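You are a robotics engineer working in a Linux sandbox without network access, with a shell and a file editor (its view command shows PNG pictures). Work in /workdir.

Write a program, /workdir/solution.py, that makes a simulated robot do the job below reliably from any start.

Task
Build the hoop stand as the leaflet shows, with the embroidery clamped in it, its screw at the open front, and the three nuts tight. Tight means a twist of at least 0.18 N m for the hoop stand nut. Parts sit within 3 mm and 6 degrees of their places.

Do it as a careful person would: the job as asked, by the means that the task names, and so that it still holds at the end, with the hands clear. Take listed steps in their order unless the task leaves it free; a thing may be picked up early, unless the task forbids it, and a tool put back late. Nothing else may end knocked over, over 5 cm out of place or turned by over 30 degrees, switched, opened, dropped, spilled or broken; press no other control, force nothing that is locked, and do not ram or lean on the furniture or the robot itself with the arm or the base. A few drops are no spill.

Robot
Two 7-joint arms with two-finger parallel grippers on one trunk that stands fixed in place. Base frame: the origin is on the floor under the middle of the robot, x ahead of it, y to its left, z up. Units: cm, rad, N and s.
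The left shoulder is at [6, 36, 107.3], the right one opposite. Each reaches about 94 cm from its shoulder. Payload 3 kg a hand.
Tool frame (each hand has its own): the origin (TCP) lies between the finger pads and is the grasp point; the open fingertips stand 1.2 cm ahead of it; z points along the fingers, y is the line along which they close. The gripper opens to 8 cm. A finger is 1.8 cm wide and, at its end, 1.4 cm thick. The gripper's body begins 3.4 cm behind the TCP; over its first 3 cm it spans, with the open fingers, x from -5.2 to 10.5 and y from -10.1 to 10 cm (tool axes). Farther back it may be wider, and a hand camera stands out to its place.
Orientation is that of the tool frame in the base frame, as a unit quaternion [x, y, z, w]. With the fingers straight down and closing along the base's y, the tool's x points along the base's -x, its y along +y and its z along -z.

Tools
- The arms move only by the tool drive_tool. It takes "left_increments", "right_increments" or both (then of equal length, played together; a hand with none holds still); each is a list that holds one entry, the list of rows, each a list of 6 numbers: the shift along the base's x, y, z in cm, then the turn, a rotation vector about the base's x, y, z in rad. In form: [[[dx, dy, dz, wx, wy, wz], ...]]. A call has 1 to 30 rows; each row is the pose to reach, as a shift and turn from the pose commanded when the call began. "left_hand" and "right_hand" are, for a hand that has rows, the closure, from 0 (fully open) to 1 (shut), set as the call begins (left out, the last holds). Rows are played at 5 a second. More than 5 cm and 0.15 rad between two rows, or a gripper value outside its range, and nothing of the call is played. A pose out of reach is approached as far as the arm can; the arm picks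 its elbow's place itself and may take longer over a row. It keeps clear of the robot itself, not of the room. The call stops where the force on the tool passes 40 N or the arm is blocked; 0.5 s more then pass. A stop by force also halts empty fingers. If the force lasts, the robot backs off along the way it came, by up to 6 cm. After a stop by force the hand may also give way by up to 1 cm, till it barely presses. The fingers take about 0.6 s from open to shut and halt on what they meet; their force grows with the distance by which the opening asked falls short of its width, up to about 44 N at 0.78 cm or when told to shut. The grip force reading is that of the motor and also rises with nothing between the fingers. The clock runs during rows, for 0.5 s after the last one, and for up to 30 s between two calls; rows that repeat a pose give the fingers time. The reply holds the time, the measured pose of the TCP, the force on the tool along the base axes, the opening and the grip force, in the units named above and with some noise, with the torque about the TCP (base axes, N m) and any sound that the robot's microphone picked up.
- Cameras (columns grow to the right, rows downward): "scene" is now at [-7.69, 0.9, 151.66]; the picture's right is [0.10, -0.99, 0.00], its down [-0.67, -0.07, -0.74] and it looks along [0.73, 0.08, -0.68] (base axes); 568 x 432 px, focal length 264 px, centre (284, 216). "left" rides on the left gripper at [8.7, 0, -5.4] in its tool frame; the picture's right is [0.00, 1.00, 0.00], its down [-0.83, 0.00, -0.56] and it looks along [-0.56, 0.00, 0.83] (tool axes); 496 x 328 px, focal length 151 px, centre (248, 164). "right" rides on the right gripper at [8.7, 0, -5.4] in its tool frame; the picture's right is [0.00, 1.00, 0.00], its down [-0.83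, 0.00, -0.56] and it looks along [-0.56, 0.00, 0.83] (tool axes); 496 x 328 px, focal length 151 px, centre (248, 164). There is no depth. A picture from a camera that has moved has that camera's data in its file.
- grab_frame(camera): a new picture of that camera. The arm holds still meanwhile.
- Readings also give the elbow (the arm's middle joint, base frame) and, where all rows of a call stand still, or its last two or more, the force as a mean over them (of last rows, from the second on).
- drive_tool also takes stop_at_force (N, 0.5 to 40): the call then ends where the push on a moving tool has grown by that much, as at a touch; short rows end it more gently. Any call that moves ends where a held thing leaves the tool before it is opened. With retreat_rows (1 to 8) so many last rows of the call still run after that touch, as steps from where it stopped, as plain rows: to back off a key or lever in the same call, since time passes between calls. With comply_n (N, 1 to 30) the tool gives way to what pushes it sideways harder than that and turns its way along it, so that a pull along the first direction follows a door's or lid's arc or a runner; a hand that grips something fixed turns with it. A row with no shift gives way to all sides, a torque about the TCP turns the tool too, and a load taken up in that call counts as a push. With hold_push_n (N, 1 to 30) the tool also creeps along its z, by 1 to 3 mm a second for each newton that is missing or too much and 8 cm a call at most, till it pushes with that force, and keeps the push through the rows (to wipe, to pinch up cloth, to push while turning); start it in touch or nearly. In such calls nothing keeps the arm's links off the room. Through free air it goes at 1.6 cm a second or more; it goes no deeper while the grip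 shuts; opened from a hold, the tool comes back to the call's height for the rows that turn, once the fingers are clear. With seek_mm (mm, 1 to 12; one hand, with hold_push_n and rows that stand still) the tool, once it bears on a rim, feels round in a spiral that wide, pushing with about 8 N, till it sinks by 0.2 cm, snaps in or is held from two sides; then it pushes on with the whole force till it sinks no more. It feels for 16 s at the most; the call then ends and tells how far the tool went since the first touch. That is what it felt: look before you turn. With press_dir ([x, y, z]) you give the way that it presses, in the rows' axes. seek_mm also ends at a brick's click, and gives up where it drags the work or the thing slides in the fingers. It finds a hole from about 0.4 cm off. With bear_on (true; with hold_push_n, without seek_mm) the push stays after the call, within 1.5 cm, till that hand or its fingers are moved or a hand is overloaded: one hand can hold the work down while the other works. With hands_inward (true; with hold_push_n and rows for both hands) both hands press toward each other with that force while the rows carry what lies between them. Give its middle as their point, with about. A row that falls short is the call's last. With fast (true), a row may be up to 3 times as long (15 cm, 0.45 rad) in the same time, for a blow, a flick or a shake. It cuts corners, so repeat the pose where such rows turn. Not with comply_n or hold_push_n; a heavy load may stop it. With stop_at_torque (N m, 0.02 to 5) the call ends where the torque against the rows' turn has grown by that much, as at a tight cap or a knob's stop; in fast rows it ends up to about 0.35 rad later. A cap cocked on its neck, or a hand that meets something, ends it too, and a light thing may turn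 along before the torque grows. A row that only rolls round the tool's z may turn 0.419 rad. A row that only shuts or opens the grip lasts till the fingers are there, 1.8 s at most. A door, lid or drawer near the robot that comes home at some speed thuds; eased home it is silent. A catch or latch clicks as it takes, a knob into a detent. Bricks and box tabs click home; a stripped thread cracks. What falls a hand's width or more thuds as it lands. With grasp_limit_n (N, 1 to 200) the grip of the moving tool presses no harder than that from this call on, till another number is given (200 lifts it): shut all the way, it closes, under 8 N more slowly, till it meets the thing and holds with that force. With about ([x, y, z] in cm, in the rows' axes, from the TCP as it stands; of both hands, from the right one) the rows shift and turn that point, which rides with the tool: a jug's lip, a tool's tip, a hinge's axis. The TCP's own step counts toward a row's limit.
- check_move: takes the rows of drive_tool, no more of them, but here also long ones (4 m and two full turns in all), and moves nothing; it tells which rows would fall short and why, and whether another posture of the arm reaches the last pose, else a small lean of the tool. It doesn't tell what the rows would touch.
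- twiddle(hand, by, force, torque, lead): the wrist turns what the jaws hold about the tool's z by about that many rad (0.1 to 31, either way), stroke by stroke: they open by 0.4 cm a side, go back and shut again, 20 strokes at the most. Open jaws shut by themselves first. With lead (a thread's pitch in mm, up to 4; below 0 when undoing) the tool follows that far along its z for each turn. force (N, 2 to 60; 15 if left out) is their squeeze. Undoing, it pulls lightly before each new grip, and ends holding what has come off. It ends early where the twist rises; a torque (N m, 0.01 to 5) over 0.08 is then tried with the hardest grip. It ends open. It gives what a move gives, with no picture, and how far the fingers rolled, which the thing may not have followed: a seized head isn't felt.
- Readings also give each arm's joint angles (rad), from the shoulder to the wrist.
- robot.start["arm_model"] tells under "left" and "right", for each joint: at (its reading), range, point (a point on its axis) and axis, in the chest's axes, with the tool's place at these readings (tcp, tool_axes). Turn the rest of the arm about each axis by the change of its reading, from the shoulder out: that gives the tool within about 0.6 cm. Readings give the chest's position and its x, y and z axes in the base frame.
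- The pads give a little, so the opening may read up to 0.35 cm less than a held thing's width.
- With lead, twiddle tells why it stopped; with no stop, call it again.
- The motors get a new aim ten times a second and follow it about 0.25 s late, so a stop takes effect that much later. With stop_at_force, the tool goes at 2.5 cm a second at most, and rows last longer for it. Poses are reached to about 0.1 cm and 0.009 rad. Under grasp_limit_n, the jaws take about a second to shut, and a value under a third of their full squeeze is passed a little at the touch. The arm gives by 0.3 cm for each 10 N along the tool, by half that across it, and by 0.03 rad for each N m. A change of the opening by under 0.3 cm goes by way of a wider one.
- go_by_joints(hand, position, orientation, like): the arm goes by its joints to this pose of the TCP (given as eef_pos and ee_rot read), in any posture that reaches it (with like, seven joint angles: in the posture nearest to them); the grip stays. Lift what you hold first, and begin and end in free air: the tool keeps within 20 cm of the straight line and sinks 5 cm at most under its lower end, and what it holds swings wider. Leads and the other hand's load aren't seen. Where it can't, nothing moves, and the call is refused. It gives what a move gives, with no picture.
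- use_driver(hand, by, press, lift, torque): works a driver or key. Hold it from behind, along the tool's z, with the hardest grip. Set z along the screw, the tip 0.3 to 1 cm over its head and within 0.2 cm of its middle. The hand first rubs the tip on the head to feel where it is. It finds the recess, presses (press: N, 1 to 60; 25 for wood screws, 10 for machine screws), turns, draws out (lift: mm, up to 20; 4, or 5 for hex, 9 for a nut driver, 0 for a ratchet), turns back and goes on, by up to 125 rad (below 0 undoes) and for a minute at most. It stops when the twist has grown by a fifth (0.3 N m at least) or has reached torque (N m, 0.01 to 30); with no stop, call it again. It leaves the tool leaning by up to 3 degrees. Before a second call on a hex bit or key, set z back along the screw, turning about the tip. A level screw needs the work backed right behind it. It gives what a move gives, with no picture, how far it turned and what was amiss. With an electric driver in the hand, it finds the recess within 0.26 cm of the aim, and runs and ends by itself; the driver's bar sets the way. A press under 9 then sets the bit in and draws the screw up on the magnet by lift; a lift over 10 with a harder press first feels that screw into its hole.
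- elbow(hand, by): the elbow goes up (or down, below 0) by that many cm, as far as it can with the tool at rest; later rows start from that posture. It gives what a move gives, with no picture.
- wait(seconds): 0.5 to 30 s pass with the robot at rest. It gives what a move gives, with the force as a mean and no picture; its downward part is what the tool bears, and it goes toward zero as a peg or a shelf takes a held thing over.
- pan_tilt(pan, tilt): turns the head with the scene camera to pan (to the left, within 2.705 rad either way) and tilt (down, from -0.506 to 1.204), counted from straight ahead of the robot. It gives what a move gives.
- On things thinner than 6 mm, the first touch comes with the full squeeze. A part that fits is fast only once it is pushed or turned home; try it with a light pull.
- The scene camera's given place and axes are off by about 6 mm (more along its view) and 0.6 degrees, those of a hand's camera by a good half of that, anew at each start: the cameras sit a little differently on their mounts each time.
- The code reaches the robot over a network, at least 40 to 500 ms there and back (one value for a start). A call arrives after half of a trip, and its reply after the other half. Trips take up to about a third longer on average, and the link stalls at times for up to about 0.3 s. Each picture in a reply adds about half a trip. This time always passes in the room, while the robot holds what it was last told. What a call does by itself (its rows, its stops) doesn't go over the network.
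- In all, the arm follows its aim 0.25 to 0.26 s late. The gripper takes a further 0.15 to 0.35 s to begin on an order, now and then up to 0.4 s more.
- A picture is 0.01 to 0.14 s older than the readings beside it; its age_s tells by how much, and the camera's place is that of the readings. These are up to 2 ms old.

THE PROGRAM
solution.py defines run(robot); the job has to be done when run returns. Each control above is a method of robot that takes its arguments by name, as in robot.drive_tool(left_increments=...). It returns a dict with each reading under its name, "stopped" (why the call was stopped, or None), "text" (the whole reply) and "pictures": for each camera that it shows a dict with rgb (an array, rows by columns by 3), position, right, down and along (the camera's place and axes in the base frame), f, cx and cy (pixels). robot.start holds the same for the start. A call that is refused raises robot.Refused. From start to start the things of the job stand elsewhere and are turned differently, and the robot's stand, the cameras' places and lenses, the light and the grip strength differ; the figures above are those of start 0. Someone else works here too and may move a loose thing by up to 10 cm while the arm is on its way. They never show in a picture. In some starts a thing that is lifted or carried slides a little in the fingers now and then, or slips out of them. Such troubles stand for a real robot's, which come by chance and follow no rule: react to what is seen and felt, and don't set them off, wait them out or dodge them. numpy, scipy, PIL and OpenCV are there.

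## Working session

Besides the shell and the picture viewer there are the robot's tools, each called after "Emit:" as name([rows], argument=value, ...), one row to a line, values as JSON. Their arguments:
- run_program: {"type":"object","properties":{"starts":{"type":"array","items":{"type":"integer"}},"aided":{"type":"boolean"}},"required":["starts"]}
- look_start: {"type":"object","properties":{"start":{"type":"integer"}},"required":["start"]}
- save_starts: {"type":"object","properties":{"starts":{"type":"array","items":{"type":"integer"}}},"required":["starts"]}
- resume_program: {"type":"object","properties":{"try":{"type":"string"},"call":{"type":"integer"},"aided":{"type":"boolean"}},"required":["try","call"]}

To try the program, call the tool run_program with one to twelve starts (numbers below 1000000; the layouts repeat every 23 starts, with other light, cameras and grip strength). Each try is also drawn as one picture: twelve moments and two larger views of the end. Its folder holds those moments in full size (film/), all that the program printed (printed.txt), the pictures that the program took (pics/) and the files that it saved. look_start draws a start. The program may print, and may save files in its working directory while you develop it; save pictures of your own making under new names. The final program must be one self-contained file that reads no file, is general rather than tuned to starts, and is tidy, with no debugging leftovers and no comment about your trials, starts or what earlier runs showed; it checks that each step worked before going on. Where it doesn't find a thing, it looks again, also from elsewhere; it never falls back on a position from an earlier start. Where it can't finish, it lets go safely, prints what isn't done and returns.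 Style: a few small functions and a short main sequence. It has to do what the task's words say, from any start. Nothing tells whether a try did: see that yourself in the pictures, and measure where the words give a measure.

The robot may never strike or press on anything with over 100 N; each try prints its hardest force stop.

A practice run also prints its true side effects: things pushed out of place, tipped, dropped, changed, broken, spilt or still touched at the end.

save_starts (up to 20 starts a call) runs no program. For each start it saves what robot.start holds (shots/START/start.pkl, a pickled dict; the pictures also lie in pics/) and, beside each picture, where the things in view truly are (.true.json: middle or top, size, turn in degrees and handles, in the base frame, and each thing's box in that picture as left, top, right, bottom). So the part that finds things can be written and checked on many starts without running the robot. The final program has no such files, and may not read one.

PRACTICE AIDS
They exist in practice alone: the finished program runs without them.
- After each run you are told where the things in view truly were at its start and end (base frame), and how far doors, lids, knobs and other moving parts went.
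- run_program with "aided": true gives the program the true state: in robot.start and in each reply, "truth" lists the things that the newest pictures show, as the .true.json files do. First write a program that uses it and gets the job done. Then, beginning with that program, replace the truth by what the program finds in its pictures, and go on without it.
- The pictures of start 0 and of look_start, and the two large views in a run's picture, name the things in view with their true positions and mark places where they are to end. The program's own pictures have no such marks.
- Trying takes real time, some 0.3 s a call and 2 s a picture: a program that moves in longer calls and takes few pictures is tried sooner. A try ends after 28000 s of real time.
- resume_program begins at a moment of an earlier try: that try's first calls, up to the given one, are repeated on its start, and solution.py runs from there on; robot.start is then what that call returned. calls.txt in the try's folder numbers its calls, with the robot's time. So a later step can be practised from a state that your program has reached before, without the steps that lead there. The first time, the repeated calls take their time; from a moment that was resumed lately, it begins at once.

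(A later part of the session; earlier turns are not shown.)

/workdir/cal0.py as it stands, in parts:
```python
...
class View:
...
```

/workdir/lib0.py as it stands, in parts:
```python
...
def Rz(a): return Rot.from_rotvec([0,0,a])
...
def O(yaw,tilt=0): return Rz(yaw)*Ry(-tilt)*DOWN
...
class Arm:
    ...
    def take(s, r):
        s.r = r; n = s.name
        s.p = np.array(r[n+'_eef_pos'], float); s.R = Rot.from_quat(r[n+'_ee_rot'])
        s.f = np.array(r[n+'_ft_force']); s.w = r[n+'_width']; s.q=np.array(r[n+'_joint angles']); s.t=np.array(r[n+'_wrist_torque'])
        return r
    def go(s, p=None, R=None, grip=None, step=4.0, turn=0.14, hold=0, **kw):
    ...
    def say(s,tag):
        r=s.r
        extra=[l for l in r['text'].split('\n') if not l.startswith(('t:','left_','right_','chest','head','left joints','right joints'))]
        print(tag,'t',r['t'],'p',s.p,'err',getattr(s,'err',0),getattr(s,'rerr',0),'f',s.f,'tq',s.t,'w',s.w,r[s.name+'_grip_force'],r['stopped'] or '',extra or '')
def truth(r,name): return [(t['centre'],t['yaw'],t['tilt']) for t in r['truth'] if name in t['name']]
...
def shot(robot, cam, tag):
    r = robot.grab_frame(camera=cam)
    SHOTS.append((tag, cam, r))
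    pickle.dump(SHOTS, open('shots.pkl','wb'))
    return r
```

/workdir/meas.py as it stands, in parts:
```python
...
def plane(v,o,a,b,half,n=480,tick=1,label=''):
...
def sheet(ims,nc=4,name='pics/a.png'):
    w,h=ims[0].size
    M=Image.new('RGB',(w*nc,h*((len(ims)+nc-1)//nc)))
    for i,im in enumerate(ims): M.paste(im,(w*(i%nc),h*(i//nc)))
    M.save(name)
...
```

```bash
cd /workdir; head -5 runs/006_start2/printed.txt | cut -c1-100; cat > m2.py <<'E'
from meas import *
S=pickle.load(open('runs/006_start2/shots.pkl','rb'))
V=[View(s[2]['pictures'][s[1]],F[s[1]][:6]) for s in S]
sheet([plane(V[k],[58,14,109],[1,0,0],[0,0,1],14,n=660,label=str(k)) for k in (0,2,4)],3)
E
python3 m2.py
```

```text
a t 1.2 p [ 57.93  13.99 100.05] err [-0.07 -0.01  0.05] [ 0.002 -0.002  0.   ] f [-0.6  0.2  0.6] t
hold t 2.2 p [ 57.95  13.99 100.03] err [-0.05 -0.01  0.03] [0. 0. 0.] f [ 0.3 -0.1 -0.8] tq [-0.03 
hold t 3.3 p [ 57.95  13.99 100.03] err [-0.05 -0.01  0.03] [0. 0. 0.] f [0.1 0.5 1.1] tq [ 0.   -0.
hold t 4.3 p [ 57.95  13.99 100.03] err [-0.05 -0.01  0.03] [0. 0. 0.] f [-0.2 -0.2  0. ] tq [ 0.01 
corr t 5.1 p [ 57.95  13.99 100.03] err [-0.1  -0.02  0.06] [0. 0. 0.] f [-0.6  0.1 -0.6] tq [-0.02 
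```

View /workdir/pics/a.png

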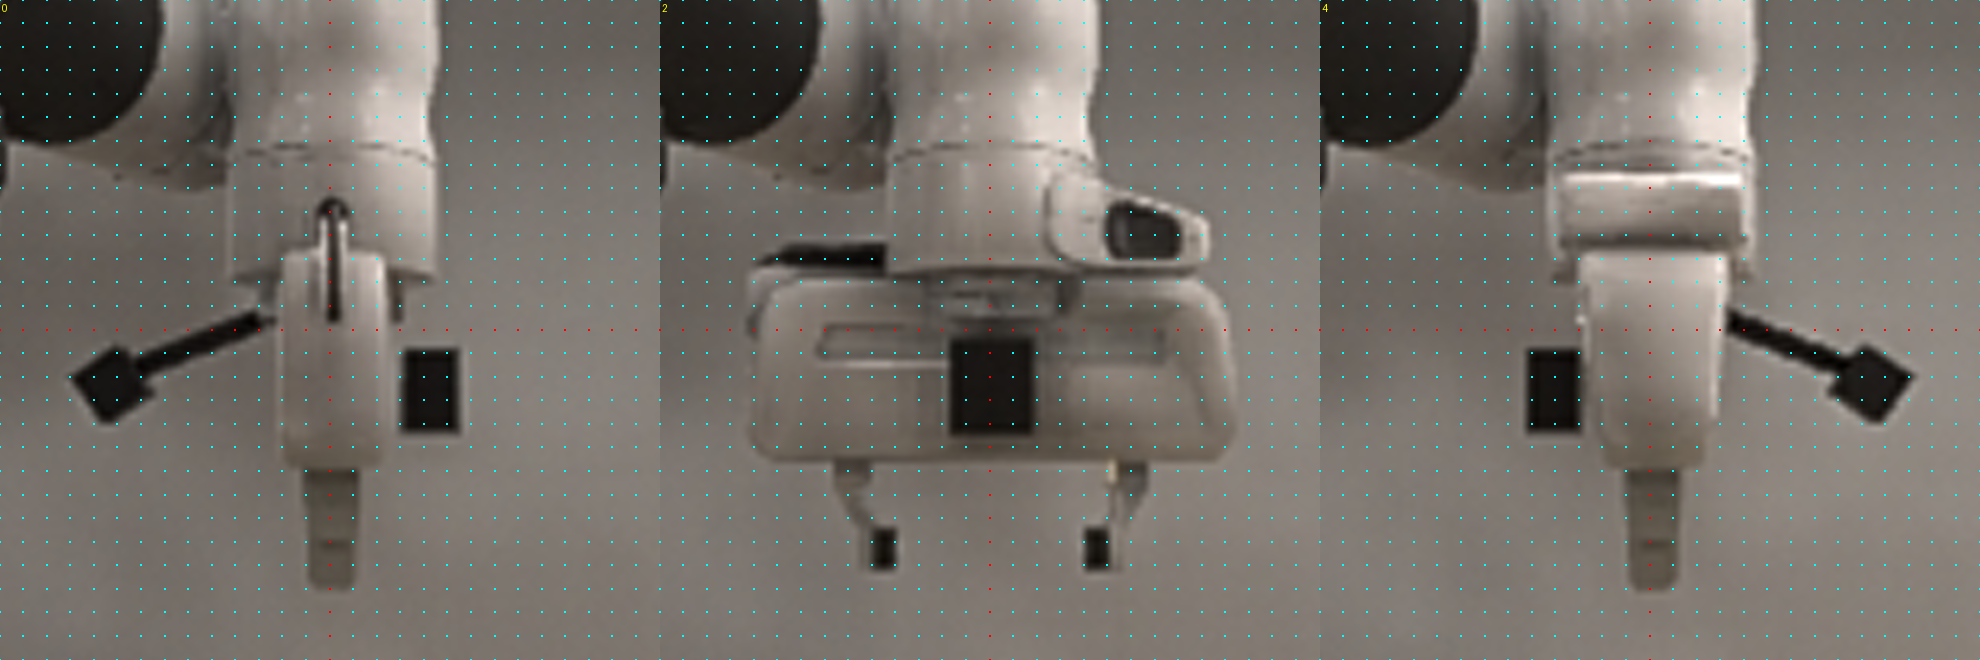

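```bash
cd /workdir; cat > ex4.py <<'E'
def run(robot):
    L, R = Arm(robot,'left'), Arm(robot,'right')
    print(robot.check_move(left_increments=[[[10,0,0,0,0,0],[60,0,0,0,0,0],[10,0,0,0,0,2.5],[10,0,0,0,0,0]]]))
    print(robot.check_move(left_increments=[[[10,0,0,0,0,0]]]))
    L.go([70,15.5,95],O(-.2,.2),grip=1); R.go([70,-10.5,95],O(.2,.2),grip=1)
    L.go([78,15.5,82]); R.go([78,-10.5,82]); L.say('l'); R.say('r')
    b=truth(shot(robot,'left','base'),'base'); print(b); b=np.array(b[0][0])
    L.go(b+[-5.7,13.2,6]); R.go(b+[-5.7,-13.2,6])
    L.go(b+[-5.7,13.2,.7],step=1,stop_at_force=5); R.go(b+[-5.7,-13.2,.7],step=1,stop_at_force=5); L.say('l'); R.say('r')
    mid=(L.p+R.p)/2-R.p
    rows=[[0]*6]*5+[[-.4*k,.1*k,0,0,0,0] for k in range(1,17)]
    r=robot.drive_tool(left_increments=[rows],right_increments=[rows],hands_inward=True,hold_push_n=12,about=list(map(float,mid)))
    L.take(r); R.take(r); L.say('l'); R.say('r'); print(truth(r,'base'))
    L.cp=L.p; R.cp=R.p
    rows=np.array([[0,.4*k,0,0,0,0] for k in (1,2,3,3)])
    r=robot.drive_tool(left_increments=[rows.tolist()],right_increments=[(-rows).tolist()])
    L.take(r); R.take(r); L.say('l'); R.say('r'); print(truth(r,'base'))
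    L.cp=L.p; R.cp=R.p
    L.go(L.cp+[0,0,16]); R.go(R.cp+[0,0,16]); L.go([55,30,100],O(0),grip=0,hold=1); R.go([55,-35,100],O(0),grip=0,hold=1); L.say('l'); R.say('r')
E
cat lib0.py ex4.py > solution.py
```

```text
(no output)
```

Emit:
run_program(starts=[5], aided=true)

```text
start 5: the program ran to its end; ended at 31 s after 17 calls; force stops 0; side effects: none; picture: runs/007_start5/film.png
truly, at the start (base frame, cm): hoop stand base middle [83.7, 2.5, 76.0], turned -90.0 degrees; walnut leg middle [65.5, 36.0, 81.6], turned -90.0 degrees; walnut leg middle [65.5, 31.0, 81.6], turned -90.0 degrees; walnut leg middle [65.5, 26.0, 81.6], turned -90.0 degrees; hoop seat ring middle [81.5, 28.0, 77.0], turned -90.0 degrees; beaded embroidery hoop middle [82.2, -22.5, 75.7], turned -90.0 degrees; walnut clamp disc middle [65.5, 19.3, 76.0], turned -90.0 degrees; walnut clamp disc middle [65.5, 12.7, 76.0], turned -90.0 degrees; walnut clamp disc middle [65.5, 6.1, 76.0], turned -90.0 degrees; brass spool pin middle [65.5, -16.7, 78.1], turned -90.0 degrees; purple nylon reel middle [61.3, -17.8, 76.9], turned 74.0 degrees; brass spool pin middle [65.5, -20.7, 78.1], turned -90.0 degrees; blue nylon reel middle [59.8, -34.1, 76.9], turned -27.0 degrees; hoop stand nut middle [65.5, -0.3, 75.7], turned -90.0 degrees; hoop stand nut middle [65.5, -5.9, 75.7], turned -90.0 degrees; hoop stand nut middle [65.5, -11.5, 75.7], turned -90.0 degrees
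truly, at the end (base frame, cm): hoop stand base middle [77.5, 4.1, 76.0], turned -90.0 degrees; walnut leg middle [65.5, 36.0, 81.6], turned -90.0 degrees; walnut leg middle [65.5, 31.0, 81.6], turned -90.0 degrees; walnut leg middle [65.5, 26.0, 81.6], turned -90.0 degrees; hoop seat ring middle [81.5, 28.0, 77.0], turned -90.0 degrees; beaded embroidery hoop middle [82.2, -22.5, 75.7], turned -90.0 degrees; walnut clamp disc middle [65.5, 19.3, 76.0], turned -90.0 degrees; walnut clamp disc middle [65.5, 12.7, 76.0], turned -90.0 degrees; walnut clamp disc middle [65.5, 6.1, 76.0], turned -90.0 degrees; brass spool pin middle [65.5, -16.7, 78.1], turned -90.0 degrees; purple nylon reel middle [61.3, -17.8, 76.9], turned 74.0 degrees; brass spool pin middle [65.5, -20.7, 78.1], turned -90.0 degrees; blue nylon reel middle [59.8, -34.1, 76.9], turned -27.0 degrees; hoop stand nut middle [65.5, -0.3, 75.7], turned -90.0 degrees; hoop stand nut middle [65.5, -5.9, 75.7], turned -90.0 degrees; hoop stand nut middle [65.5, -11.5, 75.7], turned -90.0 degrees
lamp disc', 'centre': [65.5, 6.1, 76.0], 'size': [3.6, 3.6, 0.9], 'yaw': -90.0, 'tilt': 0, 'foot_top_z': [75.6, 76.5]}, {'name': 'brass spool pin', 'centre': [65.5, -16.7, 78.1], 'size': [0.6, 0.6, 6.2], 'yaw': -90.0, 'tilt': 0, 'foot_top_z': [75.0, 81.2]}, {'name': 'purple nylon reel', 'centre': [61.3, -17.8, 76.9], 'size': [2.8, 2.7, 3.8], 'yaw': 74.0, 'tilt': 0, 'foot_top_z': [75.0, 78.8]}, {'name': 'brass spool pin', 'centre': [65.5, -20.7, 78.1], 'size': [0.6, 0.6, 6.2], 'yaw': -90.0, 'tilt': 0, 'foot_top_z': [75.0, 81.2]}, {'name': 'blue nylon reel', 'centre': [59.8, -34.1, 76.9], 'size': [2.8, 2.7, 3.8], 'yaw': -27.0, 'tilt': 0, 'foot_top_z': [75.0, 78.8]}, {'name': 'hoop stand nut', 'centre': [65.5, -0.3, 75.7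], 'size': [2.6, 2.6, 1.4], 'yaw': -90.0, 'tilt': 0, 'foot_top_z': [75.0, 76.4]}, {'name': 'hoop stand nut', 'centre': [65.5, -5.9, 75.7], 'size': [2.6, 2.6, 1.4], 'yaw': -90.0, 'tilt': 0, 'foot_top_z': [75.0, 76.4]}, {'name': 'hoop stand nut', 'centre': [65.5, -11.5, 75.7], 'size': [2.6, 2.6, 1.4], 'yaw': -90.0, 'tilt': 0, 'foot_top_z': [75.0, 76.4]}], 'pictures': {}}
l t 6.4 p [78.   15.7  82.01] err [0.   0.2  0.01] [-0.002  0.003 -0.002] f [-0.1 -0.5  0.2] tq [-0.07  0.01 -0.01] w 0.0 27.2  
r t 8.2 p [ 77.88 -10.69  81.84] err [-0.12 -0.19 -0.16] [-0.001  0.003  0.005] f [-0.9  0.7 -1.1] tq [ 0.03 -0.02 -0.02] w 0.0 28.2  
[([83.7, 2.5, 76.0], -90.0, 0)]
l t 13.4 p [78.05 15.74 76.78] err [0.05 0.04 0.08] [-0.002 -0.001 -0.002] f [0.3 0.7 0.5] tq [0.01 0.   0.01] w 0.0 26.8  
r t 16.3 p [ 78.02 -10.69  76.74] err [0.02 0.01 0.04] [-0.     0.001  0.003] f [-0.3  0.   0. ] tq [ 0.    0.   -0.01] w 0.0 28.4  
l t 21.3 p [71.73 16.45 76.69] err [0.05 0.04 0.08] [-0.002 -0.001 -0.002] f [ 1.2 11.   1.1] tq [ 0.06 -0.05  0.12] w 0.0 26.8  
r t 21.3 p [71.91 -8.28 76.72] err [0.02 0.01 0.04] [-0.     0.001  0.003] f [  1.9 -12.1   1.7] tq [-0.07 -0.07 -0.1 ] w 0.0 28.0  
[([77.6, 4.1, 76.0], -90.0, 0)]
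l t 22.9 p [71.61 16.92 76.68] err [0.05 0.04 0.08] [-0.002 -0.001 -0.002] f [-0.1 -0.2 -0.4] tq [ 0.01  0.03 -0.03] w 0.0 26.7  
r t 22.9 p [71.68 -8.73 76.69] err [0.02 0.01 0.04] [-0.     0.001  0.003] f [ 0.1  0.7 -0.3] tq [0.03 0.03 0.02] w 0.0 27.7  
[([77.5, 4.1, 76.0], -90.0, 0)]
l t 28.2 p [ 54.93  30.02 100.  ] err [-0.07  0.02  0.  ] [ 0.002 -0.004  0.002] f [-0.3  0.3  0.6] tq [0.03 0.   0.  ] w 8.0 0.1  
r t 31.0 p [ 54.7  -34.97 100.26] err [-0.3   0.03  0.26] [ 0.004 -0.002  0.002] f [0.3 0.4 0.2] tq [-0.02 -0.06 -0.02] w 8.0 0.1
```

```bash
cd /workdir; head -3 runs/007*/printed.txt | cut -c1-900
```

```text
{'stopped': None, 'text': 'left hand would fall short: row 2, 3 (row 2: the arm is stretched; short by 23.6 cm and 0.0 rad; another posture of the arm reaches the last pose)', 'left hand would fall short': 'row 2, 3 (row 2: the arm is stretched; short by 23.6 cm and 0.0 rad; another posture of the arm reaches the last pose)', 'truth': [{'name': 'hoop stand base', 'centre': [83.7, 2.5, 76.0], 'size': [22.0, 17.8, 2.0], 'yaw': -90.0, 'tilt': 0, 'foot_top_z': [75.0, 77.0]}, {'name': 'walnut leg', 'centre': [65.5, 36.0, 81.6], 'size': [2.0, 2.0, 13.3], 'yaw': -90.0, 'tilt': 0, 'foot_top_z': [75.0, 88.3]}, {'name': 'walnut leg', 'centre': [65.5, 31.0, 81.6], 'size': [2.0, 2.0, 13.3], 'yaw': -90.0, 'tilt': 0, 'foot_top_z': [75.0, 88.3]}, {'name': 'walnut leg', 'centre': [65.5, 26.0, 81.6], 'size': [2.0, 2.0, 13.3], 'yaw': -90.0, 'tilt': 0, 'foot_top_z': [75.0, 88.3]}, {'name': 'hoop seat ring'
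{'stopped': None, 'text': 'every row is in reach', 'every row is in reach': '', 'truth': [{'name': 'hoop stand base', 'centre': [83.7, 2.5, 76.0], 'size': [22.0, 17.8, 2.0], 'yaw': -90.0, 'tilt': 0, 'foot_top_z': [75.0, 77.0]}, {'name': 'walnut leg', 'centre': [65.5, 36.0, 81.6], 'size': [2.0, 2.0, 13.3], 'yaw': -90.0, 'tilt': 0, 'foot_top_z': [75.0, 88.3]}, {'name': 'walnut leg', 'centre': [65.5, 31.0, 81.6], 'size': [2.0, 2.0, 13.3], 'yaw': -90.0, 'tilt': 0, 'foot_top_z': [75.0, 88.3]}, {'name': 'walnut leg', 'centre': [65.5, 26.0, 81.6], 'size': [2.0, 2.0, 13.3], 'yaw': -90.0, 'tilt': 0, 'foot_top_z': [75.0, 88.3]}, {'name': 'hoop seat ring', 'centre': [81.5, 28.0, 77.0], 'size': [17.3, 17.7, 2.3], 'yaw': -90.0, 'tilt': 0, 'foot_top_z': [75.8, 78.1]}, {'name': 'beaded embroidery hoop', 'centre': [82.2, -22.5, 75.7], 'size': [15.2, 16.4, 1.4], 'yaw': -90.0, 'tilt': 0, 'foot_top_z': [75
l t 6.4 p [78.   15.7  82.01] err [0.   0.2  0.01] [-0.002  0.003 -0.002] f [-0.1 -0.5  0.2] tq [-0.07  0.01 -0.01] w 0.0 27.2  
```

```bash
cd /workdir; cat >> lib0.py <<'E'
def sync(A):
    A.go(hold=2); A.cp=A.p; A.cR=A.R
def to(A,p,T=None,**kw):
    A.go(p,T,hold=2,**kw)
def near(r,name,p): return min(truth(r,name),key=lambda t:np.linalg.norm(np.array(t[0])-p),default=None)
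def pick(A,p,T,open_,z=92,name=''):
    p=np.array(p,float)
    to(A,[*p[:2],z],T,grip=1-open_/8); to(A,p+[0,0,3]); print(near(shot(A.robot,A.name,'pre '+name),name,p))
    A.go(p,step=1,stop_at_force=6); A.go(grip=1); A.say('grip')
    A.go(p+[0,0,2],step=.5); A.say('lift'); to(A,[*p[:2],z]); print(near(shot(A.robot,A.name,'held '+name),name,A.p),A.p)
E
sed -i "s/,'err',getattr(s,'err',0),getattr(s,'rerr',0)//; s/r\['stopped'\] or '',extra or ''/[e[:150] for e in extra] or ''/" lib0.py
cat > ex5.py <<'E'
def run(robot):
    L, R = Arm(robot,'left'), Arm(robot,'right')
    B=np.array([77.52,4.1,0])
    # right pin, plain push in small steps
    T=O(.35,.45)
    pick(R,[65.5,-20.7,80],T,3,88,'pin')
    h=B+[6.7,-9,0]
    to(R,h+[0,0,88]); to(R,h+[0,0,82.5]); print(near(shot(robot,'right','over'),'pin',R.p),R.p)
    for z in np.arange(82.1,79.8,-.2):
        R.go(h+[0,0,z],hold=1); R.say('in'); print('   ',near(R.r,'pin',R.p))
        if R.f[2]>25: break
    R.go(h+[0,0,80.9],hold=1); R.say('pull'); print('   ',near(R.r,'pin',R.p))
    R.go(h+[0,0,80.5],hold=1); R.go(grip=.7); to(R,h+[0,0,88]); print(near(shot(robot,'right','after'),'pin',R.p))
    to(R,[50,-42,100],O(0))
    # left pin, offset, camera far, seek
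    to(L,[60,10,95],O(-1.8)); T=O(-np.pi-.6,-.4); to(L,[60,0,95],T)
    pick(L,[65.5,-16.7,80],T,3,88,'pin')
    h=B+[6.7,9,0]+[.15,.1,0]
    to(L,h+[0,0,88],O(-np.pi-.3,-.4)); to(L,h+[0,0,82.3]); print(near(shot(robot,'left','over'),'pin',L.p),L.p)
    L.go(hold=4,hold_push_n=15,seek_mm=4,press_dir=[0,0,-1]); L.say('seek'); print(L.r['text'][-400:]); print('   ',near(L.r,'pin',L.p),truth(L.r,'base'))
    L.go(grip=.7); L.go(L.cp+[0,0,7]); sync(L); L.say('up'); print(near(shot(robot,'left','after'),'pin',L.p))
    to(L,[60,25,100],O(-1.8)); to(L,[60,31,100],O(0))
    # blue reel
    T=O(.3,.45)
    pick(R,[59.8,-34.1,77.6],O(0,.45),5,88,'blue')
    h=B+[6.7,-9,0]
    to(R,h+[0,0,88],T); to(R,h+[0,0,85]); print(near(shot(robot,'right','over'),'blue',R.p),R.p)
    R.go(h+[0,0,79.2],step=.4,stop_at_force=5); R.say('reel'); print('   ',near(R.r,'blue',R.p))
    R.go(grip=.4); R.go(R.cp+[0,0,8]); sync(R); print(near(shot(robot,'right','after'),'blue',R.p)); to(R,[50,-42,100],O(0))
    # far leg
    pick(L,[65.5,26,83],O(0,.5),4,95,'leg')
    h=B+[6.73,0,0]
    to(L,h+[0,0,92]); to(L,h+[0,0,85.5]); print(near(shot(robot,'left','over'),'leg',L.p),L.p,L.q)
    for z in np.arange(85.1,82.5,-.2):
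        L.go(h+[0,0,z],hold=1); L.say('in'); print('   ',near(L.r,'leg',L.p))
        if L.f[2]>25: break
    L.go(h+[0,0,83.9],hold=1); L.say('pull'); print('   ',near(L.r,'leg',L.p))
    L.go(h+[0,0,83.5],hold=1); L.go(grip=.5); to(L,h+[-5,0,94]); print(near(shot(robot,'left','after'),'leg',L.p))
    to(L,[65,25,100],O(0))
E
cat lib0.py ex5.py > solution.py
```

```text
(no output)
```

Emit:
resume_program(try="007_start5", call=17, aided=true)

```text
start 5: the program ran to its end; ended at 178 s after 91 calls; force stops 1, the hardest at 41 N; side effects: none; picture: runs/008_start5/film.png
truly, at the start (base frame, cm): hoop stand base middle [83.7, 2.5, 76.0], turned -90.0 degrees; walnut leg middle [65.5, 36.0, 81.6], turned -90.0 degrees; walnut leg middle [65.5, 31.0, 81.6], turned -90.0 degrees; walnut leg middle [65.5, 26.0, 81.6], turned -90.0 degrees; hoop seat ring middle [81.5, 28.0, 77.0], turned -90.0 degrees; beaded embroidery hoop middle [82.2, -22.5, 75.7], turned -90.0 degrees; walnut clamp disc middle [65.5, 19.3, 76.0], turned -90.0 degrees; walnut clamp disc middle [65.5, 12.7, 76.0], turned -90.0 degrees; walnut clamp disc middle [65.5, 6.1, 76.0], turned -90.0 degrees; brass spool pin middle [65.5, -16.7, 78.1], turned -90.0 degrees; purple nylon reel middle [61.3, -17.8, 76.9], turned 74.0 degrees; brass spool pin middle [65.5, -20.7, 78.1], turned -90.0 degrees; blue nylon reel middle [59.8, -34.1, 76.9], turned -27.0 degrees; hoop stand nut middle [65.5, -0.3, 75.7], turned -90.0 degrees; hoop stand nut middle [65.5, -5.9, 75.7], turned -90.0 degrees; hoop stand nut middle [65.5, -11.5, 75.7], turned -90.0 degrees
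truly, at the end (base frame, cm): hoop stand base middle [77.5, 4.1, 76.0], turned -90.0 degrees; walnut leg middle [65.5, 36.0, 81.6], turned -90.0 degrees; walnut leg middle [65.5, 31.0, 81.6], turned -91.0 degrees; walnut leg middle [77.5, 2.4, 78.0], turned -76.0 degrees; hoop seat ring middle [81.5, 28.0, 77.0], turned -90.0 degrees; beaded embroidery hoop middle [82.2, -22.5, 75.7], turned -90.0 degrees; walnut clamp disc middle [65.5, 19.3, 76.0], turned -90.0 degrees; walnut clamp disc middle [65.5, 12.7, 76.0], turned -90.0 degrees; walnut clamp disc middle [65.5, 6.1, 76.0], turned -90.0 degrees; brass spool pin middle [84.2, 13.2, 78.6], turned -70.0 degrees; purple nylon reel middle [61.3, -17.8, 76.9], turned 74.0 degrees; brass spool pin middle [84.2, -4.9, 78.7], turned -87.0 degrees; blue nylon reel middle [84.2, -4.9, 78.9], turned -11.0 degrees; hoop stand nut middle [65.5, -0.3, 75.7], turned -90.0 degrees; hoop stand nut middle [65.5, -5.9, 75.7], turned -90.0 degrees; hoop stand nut middle [65.5, -11.5, 75.7], turned -90.0 degrees
e
    ([84.2, 13.2, 78.6], -70.0, 1) [([77.5, 4.1, 76.0], -90.0, 0)]
up t 105.8 p [84.15 13.28 87.53] f [-0.9 -0.5 -0.8] tq [ 0.02  0.   -0.01] w 2.38 0.0 
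([84.2, 13.2, 78.6], -70.0, 0)
([59.8, -34.1, 76.9], -27.0, 0)
grip t 121.9 p [ 59.76 -34.19  77.39] f [ 0.  -0.4  0.2] tq [-0.01  0.   -0.04] w 2.5 37.4 
lift t 123.5 p [ 59.65 -34.16  79.33] f [ 0.1 -0.3  0.3] tq [-0.03  0.02 -0.01] w 2.5 38.0 
([59.8, -34.2, 87.3], -28.0, 0) [ 59.72 -34.19  87.76]
([84.1, -4.9, 84.2], -11.0, 1) [84.06 -4.9  84.68]
reel t 134.7 p [84.19 -4.94 79.38] f [-0.2 -0.2 -0.3] tq [ 0.02 -0.01  0.01] w 2.5 37.7 ["stopped in row 15 (right hand): the force on the tool changed by as much as was asked; the commanded pose now lies on the row's line, as far along as "]
    ([84.2, -4.9, 78.9], -11.0, 1)
([84.2, -4.9, 78.9], -11.0, 0)
([65.5, 26.0, 81.6], -90.0, 0)
grip t 150.6 p [65.55 25.89 82.85] f [-0.1  0.1  0.3] tq [-0.02 -0.02 -0.02] w 1.97 38.1 
lift t 152.2 p [65.49 25.96 84.91] f [ 0.2 -0.5 -0.6] tq [ 0.   -0.01  0.01] w 1.97 37.7 
([65.4, 26.1, 93.7], -90.0, 1) [65.32 26.08 94.98]
([84.4, 4.0, 84.3], -90.0, 1) [84.32  3.96 85.56] [ 0.372  1.058  0.044  1.122 -0.447  0.531  0.717]
in t 160.4 p [84.33  3.86 85.1 ] f [ 0.5 -0.5 -0.4] tq [ 0.01 -0.02 -0.01] w 1.97 38.2 
    ([84.4, 3.9, 83.9], -90.0, 1)
in t 161.6 p [84.34  3.89 84.89] f [-0.3  0.1 -0.7] tq [-0.02 -0.01  0.03] w 1.97 38.5 
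    ([84.4, 3.9, 83.7], -90.0, 1)
in t 162.8 p [84.27  3.89 84.88] f [0.1 0.  3.1] tq [-0.03  0.   -0.03] w 1.97 38.7 
    ([84.3, 3.9, 83.6], -90.0, 1)
in t 163.9 p [84.27  3.92 84.87] f [-1.2 -0.4  5.6] tq [-0.08 -0.02  0.03] w 1.97 37.8 
    ([84.3, 3.9, 83.6], -90.0, 1)
in t 165.1 p [84.3   3.96 84.84] f [-0.7 -0.2  8.6] tq [-0.06  0.08 -0.02] w 1.97 37.5 
    ([84.3, 4.0, 83.6], -90.0, 1)
in t 166.3 p [84.32  3.97 84.84] f [-1.8  0.4 11. ] tq [-0.06  0.1   0.  ] w 1.97 37.9 
    ([84.4, 4.0, 83.6], -90.0, 1)
in t 167.4 p [84.35  3.95 84.83] f [-3.3  1.5 13.8] tq [-0.03  0.13 -0.01] w 1.97 38.2 
    ([84.4, 4.0, 83.6], -90.0, 1)
in t 168.7 p [84.34  3.97 84.82] f [-2.1  3.  26.5] tq [ 0.06  0.19 -0.04] w 1.97 38.1 
    ([84.4, 4.0, 83.6], -90.0, 1)
pull t 170.0 p [84.43  3.98 84.82] f [-1.1  0.6  3. ] tq [0.02 0.05 0.  ] w 1.97 38.4 ['stops so far: 1, the hardest at 41 N', 'stopped in row 2 (left hand): the force on the tool passed its limit at 41 N (the readings are from after the stop); the commanded pose is now the mea']
    ([84.5, 4.0, 83.6], -90.0, 1)
([77.5, 2.4, 78.0], -76.0, 90)
```

```bash
cd /workdir; head -c 4500 runs/008*/printed.txt
```

```text
([65.5, -20.7, 78.1], -90.0, 0)
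grip t 39.0 p [ 65.71 -20.7   79.81] f [-0.1  1.3  0.5] tq [0.02 0.03 0.01] w 0.54 37.7 
lift t 40.6 p [ 65.68 -20.84  81.74] f [-0.5 -0.2  0.5] tq [ 0.04  0.03 -0.01] w 0.54 38.0 
([65.5, -20.9, 86.1], -89.0, 0) [ 65.7  -20.85  87.78]
([84.1, -5.0, 80.6], -89.0, 0) [84.31 -4.92 82.32]
in t 48.4 p [84.42 -4.88 81.89] f [0.8 0.7 0.5] tq [-0.03 -0.02 -0.01] w 0.54 38.3 
    ([84.2, -5.0, 80.2], -89.0, 0)
in t 49.6 p [84.43 -4.86 81.71] f [-0.5  0.   0.3] tq [ 0.    0.01 -0.01] w 0.54 38.1 
    ([84.2, -4.9, 80.0], -89.0, 0)
in t 50.9 p [84.4  -4.85 81.44] f [-0.1  0.9  0.2] tq [0.02 0.   0.03] w 0.54 37.5 
    ([84.2, -4.9, 79.7], -89.0, 0)
in t 52.1 p [84.41 -4.89 81.29] f [-0.5  2.5  0.6] tq [ 0.08  0.   -0.03] w 0.54 37.9 
    ([84.2, -5.0, 79.6], -89.0, 0)
in t 53.3 p [84.41 -4.89 81.12] f [-0.6  3.4  0. ] tq [ 0.12  0.03 -0.05] w 0.54 37.8 
    ([84.2, -5.0, 79.4], -89.0, 0)
in t 54.5 p [84.39 -4.89 80.88] f [-0.8  1.5  0.9] tq [ 0.04 -0.01 -0.01] w 0.54 38.0 
    ([84.2, -4.9, 79.2], -89.0, 0)
in t 55.6 p [84.41 -4.9  80.69] f [-0.5  2.7  0.2] tq [0.11 0.03 0.  ] w 0.54 38.2 
    ([84.2, -5.0, 79.0], -89.0, 0)
in t 56.8 p [84.42 -4.88 80.48] f [-1.2  3.5  0.9] tq [ 0.11  0.02 -0.03] w 0.54 37.8 
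    ([84.2, -5.0, 78.8], -89.0, 0)
in t 58.0 p [84.42 -4.9  80.38] f [-0.3  0.9  1.7] tq [ 0.03 -0.01 -0.02] w 0.54 37.7 
    ([84.2, -5.0, 78.6], -89.0, 0)
in t 59.2 p [84.42 -4.89 80.37] f [-0.1  0.1  5.8] tq [0.02 0.04 0.02] w 0.54 38.3 
    ([84.2, -4.9, 78.6], -89.0, 0)
in t 60.4 p [84.43 -4.88 80.37] f [-2.5  0.   8.2] tq [-0.03  0.14 -0.01] w 0.54 37.9 
    ([84.2, -4.9, 78.6], -89.0, 0)
in t 61.5 p [84.44 -4.89 80.37] f [-3.7  1.4 11.3] tq [-0.02  0.2   0.04] w 0.54 38.0 
    ([84.2, -4.9, 78.6], -89.0, 0)
pull t 62.7 p [84.43 -4.88 80.62] f [-0.6  0.7  0.3] tq [-0.02 -0.03  0.01] w 0.54 38.4 
    ([84.2, -4.9, 78.9], -89.0, 0)
([84.2, -4.9, 78.6], -88.0, 0)
([65.5, -16.7, 78.1], -90.0, 0)
grip t 86.8 p [ 65.5  -16.64  80.04] f [-0.1 -0.7  0.1] tq [-0.05  0.03 -0.02] w 0.51 37.8 
lift t 88.5 p [ 65.57 -16.64  82.04] f [0.  0.1 1. ] tq [ 0.01 -0.01  0.03] w 0.51 37.6 
([65.4, -16.8, 86.1], -89.0, 0) [ 65.36 -16.79  88.  ]
([84.4, 13.1, 80.3], -71.0, 0) [84.39 13.11 82.26]
seek t 101.8 p [84.18 13.24 80.58] f [-0.6 -0.2  1.9] tq [ 0.02  0.06 -0.01] w 0.49 37.8 ['the left tool went since the first touch: [-0.29, 0.14, -1.45]', 'stopped in row 5 (left hand): it sank and bears again, or is held from two sides; the commanded pose is now the measured one']
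.39, -37.15, 139.78]
left joints allow a turn about the tool's z of: [0.873, -5.76]
the left tool went since the first touch: [-0.29, 0.14, -1.45]
chest position: [0.0, 0.0, 107.31]
chest axes: [[1.0, 0.0, 0.0], [0.0, 1.0, 0.0], [0.0, 0.0, 1.0]]
head pan, tilt: [0.22, 0.686]
stopped in row 5 (left hand): it sank and bears again, or is held from two sides; the commanded pose is now the measured one
    ([84.2, 13.2, 78.6], -70.0, 1) [([77.5, 4.1, 76.0], -90.0, 0)]
up t 105.8 p [84.15 13.28 87.53] f [-0.9 -0.5 -0.8] tq [ 0.02  0.   -0.01] w 2.38 0.0 
([84.2, 13.2, 78.6], -70.0, 0)
([59.8, -34.1, 76.9], -27.0, 0)
grip t 121.9 p [ 59.76 -34.19  77.39] f [ 0.  -0.4  0.2] tq [-0.01  0.   -0.04] w 2.5 37.4 
lift t 123.5 p [ 59.65 -34.16  79.33] f [ 0.1 -0.3  0.3] tq [-0.03  0.02 -0.01] w 2.5 38.0 
([59.8, -34.2, 87.3], -28.0, 0) [ 59.72 -34.19  87.76]
([84.1, -4.9, 84.2], -11.0, 1) [84.06 -4.9  84.68]
reel t 134.7 p [84.19 -4.94 79.38] f [-0.2 -0.2 -0.3] tq [ 0.02 -0.01  0.01] w 2.5 37.7 ["stopped in row 15 (right hand): the force on the tool changed by as much as was asked; the commanded pose now lies on the row's line, as far along as "]
    ([84.2, -4.9, 78.9], -11.0, 1)
([84.2, -4.9, 78.9], -11.0, 0)
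([65.5, 26.0, 81.6], -90.0, 0)
grip t 150.6 p [65.55 25.89 82.85] f [-0.1  0.1  0.3] tq [-0.02 -0.02 -0.02] w 1.97 38.1 
lift t 152.2 p [65.49 25.96 84.91] f [ 0.2 -0.5 -0.6] tq [ 0.   -0.01  0.01] w 1.97 37.7 
([65.4, 26.1, 93.7], -90.0, 1) [65.32 26.08 94.98]
([84.4, 4.0, 84.3], -90.0, 1) [84.32  3.96 85.56] [ 0.372  1.058  0.044  1.122 -0.447  0.531  0.717]
in t 160.4 p [84.33  3.86 85.1 ] f [ 0.5 -0.5 -0.4] tq [ 0.01 -0.02 -0.01] w 1.97 38.2 
    ([84.4, 3.9, 83.9], -90.0, 1)
in t 161.6 p [84.34  3.89 84.89] f [-0.3  0.1 -0.7] tq [-0.02 -0.01  0.03] w 1.97 38.5 
    ([84.4, 3.9, 83.7], -90.0, 1)
in t 162.8 p [84.27  3.89 84.88] f [0.1 0.  3.1] tq [-0.03  0.   -0.03] w 1.97 38.7 
    ([84.3, 3.9, 83.6], -90.0, 1)
in t 163.9 p [84.27  3.92 84
```

```bash
cd /workdir; cat >> lib0.py <<'E'
def fine(A,p,T=None,tol=.04):
    p=np.array(p,float); T=A.cR if T is None else T
    A.go(p,T,hold=2)
    for i in range(4):
        if np.linalg.norm(A.p-p)<tol: break
        A.go(A.cp+(p-A.p)*.9,T*A.R.inv()*A.cR,hold=1)
    A.cp=p; A.cR=T
E
cat > ex6.py <<'E'
def run(robot):
    L, R = Arm(robot,'left'), Arm(robot,'right'); sync(L); sync(R)
    B=np.array([77.52,4.1,0])
    T=O(0,.7)
    to(L,[62,26,95],T,grip=.5); fine(L,[62,26,87],T); shot(robot,'left','pre')
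    L.go([65.5,26,82.9],step=1,stop_at_force=5); L.say('at'); fine(L,[65.5,26,82.9],T); L.go(grip=1); L.say('grip'); L.go(L.cp+[0,0,2],step=.5); to(L,[65.5,26,90]); print(near(shot(robot,'left','held'),'leg',L.p),L.p)
    h=B+[6.73,0,0]
    to(L,h+[0,0,90])
    for off in [(0,0),(.1,0),(-.1,.1),(0,-.2),(.2,.2),(-.3,0),(0,.3),(.05,-.05),(0,0)]:
        p=h+[*off,0]
        fine(L,p+[0,0,85.3],T); print(off,L.p-h,near(L.r,'leg',L.p))
        L.go(p+[0,0,83.2],step=.15,stop_at_force=3); print('  down',L.p-h,L.f)
        t=L.r['t']
        L.go(hold=4,hold_push_n=8,seek_mm=4,press_dir=[0,0,-1]); print('  seek',L.r['t']-t,L.p-h,L.f,L.r['stopped'][28:90] if L.r['stopped'] else None); print('   ',near(L.r,'leg',L.p),truth(L.r,'base'))
        L.go(L.cp+[0,0,2.5],step=.4); sync(L)
    fine(L,h+[0,0,85.2],T); L.go(hold=4,hold_push_n=12,seek_mm=4,press_dir=[0,0,-1]); L.say('s')
    L.go(grip=.5); L.go(L.cp+[-4,0,5]); sync(L); print(near(shot(robot,'left','after'),'leg',L.p))
    to(L,[65,25,100],O(0))
E
cat lib0.py ex6.py > solution.py
```

```text
(no output)
```

Emit:
resume_program(try="007_start5", call=17, aided=true)

```text
start 5: the program ran to its end; ended at 268 s after 90 calls; force stops 0; side effects: none; picture: runs/009_start5/film.png
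truly, at the start (base frame, cm): hoop stand base middle [83.7, 2.5, 76.0], turned -90.0 degrees; walnut leg middle [65.5, 36.0, 81.6], turned -90.0 degrees; walnut leg middle [65.5, 31.0, 81.6], turned -90.0 degrees; walnut leg middle [65.5, 26.0, 81.6], turned -90.0 degrees; hoop seat ring middle [81.5, 28.0, 77.0], turned -90.0 degrees; beaded embroidery hoop middle [82.2, -22.5, 75.7], turned -90.0 degrees; walnut clamp disc middle [65.5, 19.3, 76.0], turned -90.0 degrees; walnut clamp disc middle [65.5, 12.7, 76.0], turned -90.0 degrees; walnut clamp disc middle [65.5, 6.1, 76.0], turned -90.0 degrees; brass spool pin middle [65.5, -16.7, 78.1], turned -90.0 degrees; purple nylon reel middle [61.3, -17.8, 76.9], turned 74.0 degrees; brass spool pin middle [65.5, -20.7, 78.1], turned -90.0 degrees; blue nylon reel middle [59.8, -34.1, 76.9], turned -27.0 degrees; hoop stand nut middle [65.5, -0.3, 75.7], turned -90.0 degrees; hoop stand nut middle [65.5, -5.9, 75.7], turned -90.0 degrees; hoop stand nut middle [65.5, -11.5, 75.7], turned -90.0 degrees
truly, at the end (base frame, cm): hoop stand base middle [77.3, 4.4, 76.0], turned -89.0 degrees; walnut leg middle [65.5, 36.0, 81.6], turned -90.0 degrees; walnut leg middle [65.5, 31.0, 81.6], turned -90.0 degrees; walnut leg middle [84.0, 4.5, 82.3], turned -90.0 degrees; hoop seat ring middle [81.5, 28.0, 77.0], turned -90.0 degrees; beaded embroidery hoop middle [82.2, -22.5, 75.7], turned -90.0 degrees; walnut clamp disc middle [65.5, 19.3, 76.0], turned -90.0 degrees; walnut clamp disc middle [65.5, 12.7, 76.0], turned -90.0 degrees; walnut clamp disc middle [65.5, 6.1, 76.0], turned -90.0 degrees; brass spool pin middle [65.5, -16.7, 78.1], turned -90.0 degrees; purple nylon reel middle [61.3, -17.8, 76.9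], turned 74.0 degrees; brass spool pin middle [65.5, -20.7, 78.1], turned -90.0 degrees; blue nylon reel middle [59.8, -34.1, 76.9], turned -28.0 degrees; hoop stand nut middle [65.5, -0.3, 75.7], turned -90.0 degrees; hoop stand nut middle [65.5, -5.9, 75.7], turned -90.0 degrees; hoop stand nut middle [65.5, -11.5, 75.7], turned -90.0 degrees
 85.29] ([84.3, 4.1, 84.2], -90.0, 1)
  down [ 0.08  0.04 84.77] [-0.6  0.1  0.3]
  seek 5.8999999999999915 [-0.27 -0.22 83.43] [0.8 0.6 1.7] : it sank and bears again, or is held from two sides; the comm
    ([83.9, 3.9, 82.3], -90.0, 0) [([77.2, 4.0, 76.0], -90.0, 0)]
(-0.1, 0.1) [-0.1   0.13 85.32] ([84.1, 4.2, 84.2], -90.0, 0)
  down [-0.06  0.2  84.76] [ 0.2  1.  -0.7]
  seek 5.099999999999994 [-0.28 -0.03 83.46] [ 0.2 -0.5  0.3] : it sank and bears again, or is held from two sides; the comm
    ([83.9, 4.1, 82.3], -90.0, 0) [([77.2, 4.0, 76.0], -90.0, 0)]
(0, -0.2) [ 0.09 -0.2  85.29] ([84.3, 3.9, 84.2], -90.0, 0)
  down [ 0.06 -0.05 84.76] [-0.2  0.2 -0.2]
  seek 5.3999999999999915 [-0.39 -0.21 83.47] [-0.1  0.5  0.7] : it sank and bears again, or is held from two sides; the comm
    ([83.8, 3.9, 82.3], -90.0, 1) [([77.1, 4.0, 76.0], -90.0, 0)]
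(0.2, 0.2) [ 0.21  0.21 85.27] ([84.4, 4.3, 84.1], -90.0, 0)
  down [ 0.17  0.21 84.73] [-0.4 -0.5  0.7]
  seek 12.599999999999994 [-0.33  0.12 83.45] [ 0.2 -0.1  1.1] : it sank and bears again, or is held from two sides; the comm
    ([83.9, 4.2, 82.3], -90.0, 1) [([77.1, 4.0, 76.0], -90.0, 0)]
(-0.3, 0) [-0.3   0.01 85.32] ([83.9, 4.1, 84.2], -90.0, 1)
  down [-0.3   0.05 84.67] [0.  0.3 0.6]
  seek 18.599999999999994 [-0.37  0.06 83.3 ] [-3.1 -7.7  7.7] None
    ([83.8, 4.1, 82.4], -92.0, 2) [([77.0, 4.0, 76.0], -90.0, 0)]
(0, 0.3) [-0.01  0.31 85.28] ([84.1, 4.4, 84.3], -90.0, 1)
  down [ 0.06  0.36 84.59] [-0.4  0.8 -0.1]
  seek 6.0 [ 0.05  0.7  83.33] [ 0.7  0.  -0.1] : it sank and bears again, or is held from two sides; the comm
    ([84.2, 4.8, 82.4], -90.0, 2) [([77.2, 4.5, 76.0], -89.0, 0)]
(0.05, -0.05) [ 0.07 -0.06 85.33] ([84.2, 4.0, 84.4], -90.0, 1)
  down [ 0.14 -0.1  84.6 ] [ 0.5 -0.4  0.1]
  seek 17.400000000000006 [ 0.13 -0.1  84.57] [ 0.6 -0.6  8.3] None
    ([84.2, 4.0, 83.6], -90.0, 3) [([77.2, 4.5, 76.0], -89.0, 0)]
(0, 0) [-0.01  0.   85.23] ([84.1, 4.1, 84.3], -90.0, 3)
  down [-0.01 -0.03 84.59] [0.4 0.6 0.5]
  seek 9.5 [ 0.12  0.5  83.31] [ 0.5 -0.3  0.6] : it sank and bears again, or is held from two sides; the comm
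    ([84.2, 4.6, 82.4], -90.0, 3) [([77.2, 4.5, 76.0], -89.0, 0)]
s t 260.8 p [84.55  4.36 83.33] f [1.6 1.6 0.9] tq [ 0.06 -0.03 -0.01] w 1.95 37.8 ['the left tool went since the first touch: [0.27, 0.25, -1.25]', 'stopped in row 5 (left hand): it sank and bears again, or is held from two sides; the commanded pose is now the measured one']
([84.0, 4.5, 82.3], -90.0, 0)
```

```bash
cd /workdir; cat >> lib0.py <<'E'
def holes(r):
    c,y,_=truth(r,'base')[0]; Q=Rz(np.radians(y+90)); c=np.array([*c[:2],0])
    return [c+Q.apply(v) for v in ([6.73,0,0],[-6.47,7.62,0],[-6.47,-7.62,0],[-2.07,0,0])],np.radians(y+90)
def seek(A,f=8,mm=4):
    t=A.r['t']; A.go(hold=4,hold_push_n=f,seek_mm=mm,press_dir=[0,0,-1]); print('  seek',round(A.r['t']-t,1),A.p,A.f,A.r['stopped'][28:90] if A.r['stopped'] else None)
E
cat > ex7.py <<'E'
def run(robot):
    L, R = Arm(robot,'left'), Arm(robot,'right'); sync(L); sync(R)
    T=O(0,.7)
    for y,k in [(31,2),(36,1)]:
        to(L,[62,y,95],T,grip=.5); fine(L,[62,y,87],T); H,a=holes(shot(robot,'left','pre'))
        fine(L,[65.5,y,82.9],T); L.go(grip=1); L.go(L.cp+[0,0,2],step=.5); to(L,[65.5,y,98])
        h=H[k]
        to(L,h+[0,0,98]); fine(L,h+[0,0,85.2],O(a,.7)); seek(L); print(near(shot(robot,'left','in'),'leg',L.p),L.p)
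        if L.p[2]>84: return
        L.go(hold=8,hold_push_n=25,press_dir=[0,0,-1]); L.say('push'); print(near(L.r,'leg',L.p))
        L.go(L.cp+[0,0,.5],hold=2); L.say('pull'); print(near(L.r,'leg',L.p)); L.go(L.cp+[0,0,-.5],hold=2)
        L.go(grip=.5); L.go(L.cp+[-4,0,5]); L.go(L.cp+[0,0,6]);sync(L); print(near(shot(robot,'left','after'),'leg',L.p))
    r=shot(robot,'scene','legs'); print(truth(r,'leg')); H,a=holes(r); C=np.mean([t[0] for t in truth(r,'leg')],0)*[1,1,0]; print(H,a,C)
    T=O(0)
    to(L,[80.4,35.05,95],T,grip=.5); fine(L,[80.4,35.05,80],T); print(truth(shot(robot,'left','pre ring'),'ring'))
    fine(L,[80.4,35.05,77.15],T); L.go(grip=1); L.say('grip'); L.go(L.cp+[0,0,2],step=.5); to(L,[80.4,35.05,93]); print(truth(shot(robot,'left','held ring'),'ring'),L.p)
    g=C+Rz(a).apply([0,7.05,0])
    to(L,g+[0,0,93],O(a)); fine(L,g+[0,0,91],O(a)); print(truth(shot(robot,'left','over ring'),'ring'),L.p)
    L.go(g+[0,0,86],step=.2,stop_at_force=3); L.say('down'); print(truth(shot(robot,'left','down ring'),'ring'),truth(L.r,'leg'))
    if L.p[2]>88: return
    L.go(grip=.5); L.go(L.cp+[0,0,8]); sync(L); print(truth(shot(robot,'left','after ring'),'ring'),truth(L.r,'leg'))
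    to(L,[55,32,102],O(0))
    T=O(0)
    to(R,[82.8,-29.72,90],T,grip=.6); fine(R,[82.8,-29.72,80],T); print(truth(shot(robot,'right','pre hoop'),'embro'))
    fine(R,[82.8,-29.72,76.6],T); R.say('at'); R.go(grip=1); R.say('grip'); R.go(R.cp+[0,0,2],step=.5); to(R,[80,-29.72,93]); print(truth(shot(robot,'right','held hoop'),'embro'),R.p)
    g=C+Rz(a).apply([0,-7.22,0])
    to(R,g+[0,0,93],O(a)); fine(R,g+[0,0,89.8],O(a)); print(truth(shot(robot,'right','over hoop'),'embro'),R.p)
    R.go(g+[0,0,87],step=.2,stop_at_force=3); R.say('down'); print(truth(shot(robot,'right','down hoop'),'embro'))
    R.go(grip=.6); R.go(R.cp+[0,0,8]); sync(R); print(truth(shot(robot,'right','after hoop'),'embro'),truth(R.r,'leg'),truth(R.r,'base'))
    to(R,[50,-42,100],O(0))
E
cat lib0.py ex7.py > solution.py
```

```text
(no output)
```

Emit:
resume_program(try="009_start5", call=90, aided=true)

```text
start 5: the program ran to its end; ended at 367 s after 86 calls; force stops 0; side effects: hst ring is still touched; picture: runs/010_start5/film.png
truly, at the start (base frame, cm): hoop stand base middle [83.7, 2.5, 76.0], turned -90.0 degrees; walnut leg middle [65.5, 36.0, 81.6], turned -90.0 degrees; walnut leg middle [65.5, 31.0, 81.6], turned -90.0 degrees; walnut leg middle [65.5, 26.0, 81.6], turned -90.0 degrees; hoop seat ring middle [81.5, 28.0, 77.0], turned -90.0 degrees; beaded embroidery hoop middle [82.2, -22.5, 75.7], turned -90.0 degrees; walnut clamp disc middle [65.5, 19.3, 76.0], turned -90.0 degrees; walnut clamp disc middle [65.5, 12.7, 76.0], turned -90.0 degrees; walnut clamp disc middle [65.5, 6.1, 76.0], turned -90.0 degrees; brass spool pin middle [65.5, -16.7, 78.1], turned -90.0 degrees; purple nylon reel middle [61.3, -17.8, 76.9], turned 74.0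 degrees; brass spool pin middle [65.5, -20.7, 78.1], turned -90.0 degrees; blue nylon reel middle [59.8, -34.1, 76.9], turned -27.0 degrees; hoop stand nut middle [65.5, -0.3, 75.7], turned -90.0 degrees; hoop stand nut middle [65.5, -5.9, 75.7], turned -90.0 degrees; hoop stand nut middle [65.5, -11.5, 75.7], turned -90.0 degrees
truly, at the end (base frame, cm): hoop stand base middle [77.4, 4.3, 76.0], turned -89.0 degrees; walnut leg middle [70.7, 11.7, 82.3], turned -89.0 degrees; walnut leg middle [71.0, -3.4, 82.3], turned -89.0 degrees; walnut leg middle [73.0, 6.1, 78.0], turned -44.0 degrees; hoop seat ring middle [72.4, 4.6, 90.1], turned -92.0 degrees; beaded embroidery hoop middle [82.2, -22.5, 75.7], turned -90.0 degrees; walnut clamp disc middle [65.5, 19.3, 76.0], turned -90.0 degrees; walnut clamp disc middle [65.5, 12.7, 76.0], turned -90.0 degrees; walnut clamp disc middle [65.5, 6.1, 76.0], turned -90.0 degrees; brass spool pin middle [65.5, -16.7, 78.1], turned -90.0 degrees; purple nylon reel middle [61.3, -17.8, 76.9], turned 74.0 degrees; brass spool pin middle [65.5, -20.7, 78.1], turned -90.0 degrees; blue nylon reel middle [59.8, -34.1, 76.9], turned -28.0 degrees; hoop stand nut middle [65.5, -0.3, 75.7], turned -90.0 degrees; hoop stand nut middle [65.5, -5.9, 75.7], turned -90.0 degrees; hoop stand nut middle [65.5, -11.5, 75.7], turned -90.0 degrees
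  seek 18.2 [70.86 -3.28 83.53] [-2.3 -6.   6.2] None
([70.9, -3.3, 82.4], -88.0, 2) [70.86 -3.28 83.53]
push t 274.7 p [71.   -3.31 83.46] f [-2.5 -4.  25.5] tq [-0.15  0.22  0.03] w 1.97 38.1 
([71.0, -3.3, 82.3], -89.0, 1)
pull t 276.1 p [71.02 -3.28 83.46] f [ 0.3 -5.5 15.9] tq [-0.28  0.09  0.05] w 1.97 37.8 
([71.0, -3.3, 82.3], -89.0, 1)
([71.0, -3.4, 82.3], -89.0, 0)
  seek 6.3 [70.63 11.68 83.68] [0.  0.6 0.2] : it sank and bears again, or is held from two sides; the comm
([70.7, 11.7, 82.3], -89.0, 1) [70.63 11.68 83.68]
push t 328.3 p [70.64 11.67 83.67] f [-2.5  4.2 24.4] tq [ 0.06  0.18 -0.03] w 1.94 38.2 ['hardest press of base, trunk or arm so far: 47 N', 'stops so far: 6']
([70.7, 11.7, 82.3], -89.0, 1)
pull t 329.7 p [70.66 11.67 83.67] f [-2.5  1.7 13.8] tq [ 0.05  0.05 -0.03] w 1.94 38.3 ['hardest press of base, trunk or arm so far: 47 N', 'stops so far: 6']
([70.7, 11.7, 82.3], -89.0, 1)
([70.7, 11.7, 82.3], -89.0, 0)
[([70.7, 11.7, 82.3], -89.0, 0), ([71.0, -3.4, 82.3], -89.0, 0), ([73.0, 6.1, 78.0], -168.0, 90)]
[array([84.129,  4.417,  0.   ]), array([70.798, 11.806,  0.   ]), array([71.064, -3.432,  0.   ]), array([75.33 ,  4.264,  0.   ])] 0.017453292519943295 [71.567  4.8    0.   ]
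[([81.5, 28.0, 77.0], -90.0, 0)]
grip t 351.6 p [80.4  35.05 77.15] f [ 0.4 -0.8  1.1] tq [0.   0.04 0.01] w 1.69 38.3 ['hardest press of base, trunk or arm so far: 47 N', 'stops so far: 6']
[([81.2, 27.9, 92.7], -93.0, 0)] [80.31 35.1  92.99]
[([72.4, 4.6, 90.8], -92.0, 0)] [71.4  11.81 91.05]
down t 366.9 p [71.41 11.8  90.38] f [ 0.9 -0.3  0.3] tq [ 0.06 -0.03  0.03] w 1.64 38.3 ['hardest press of base, trunk or arm so far: 47 N', 'stops so far: 6', "stopped in row 5 (left hand): the force on the tool changed by as much as was asked; the commanded pose now lies on the row's line, as far along as th"]
[([72.4, 4.6, 90.1], -92.0, 0)] [([70.7, 11.7, 82.3], -89.0, 0), ([71.0, -3.4, 82.3], -89.0, 0), ([73.0, 6.1, 78.0], -46.0, 90)]
```

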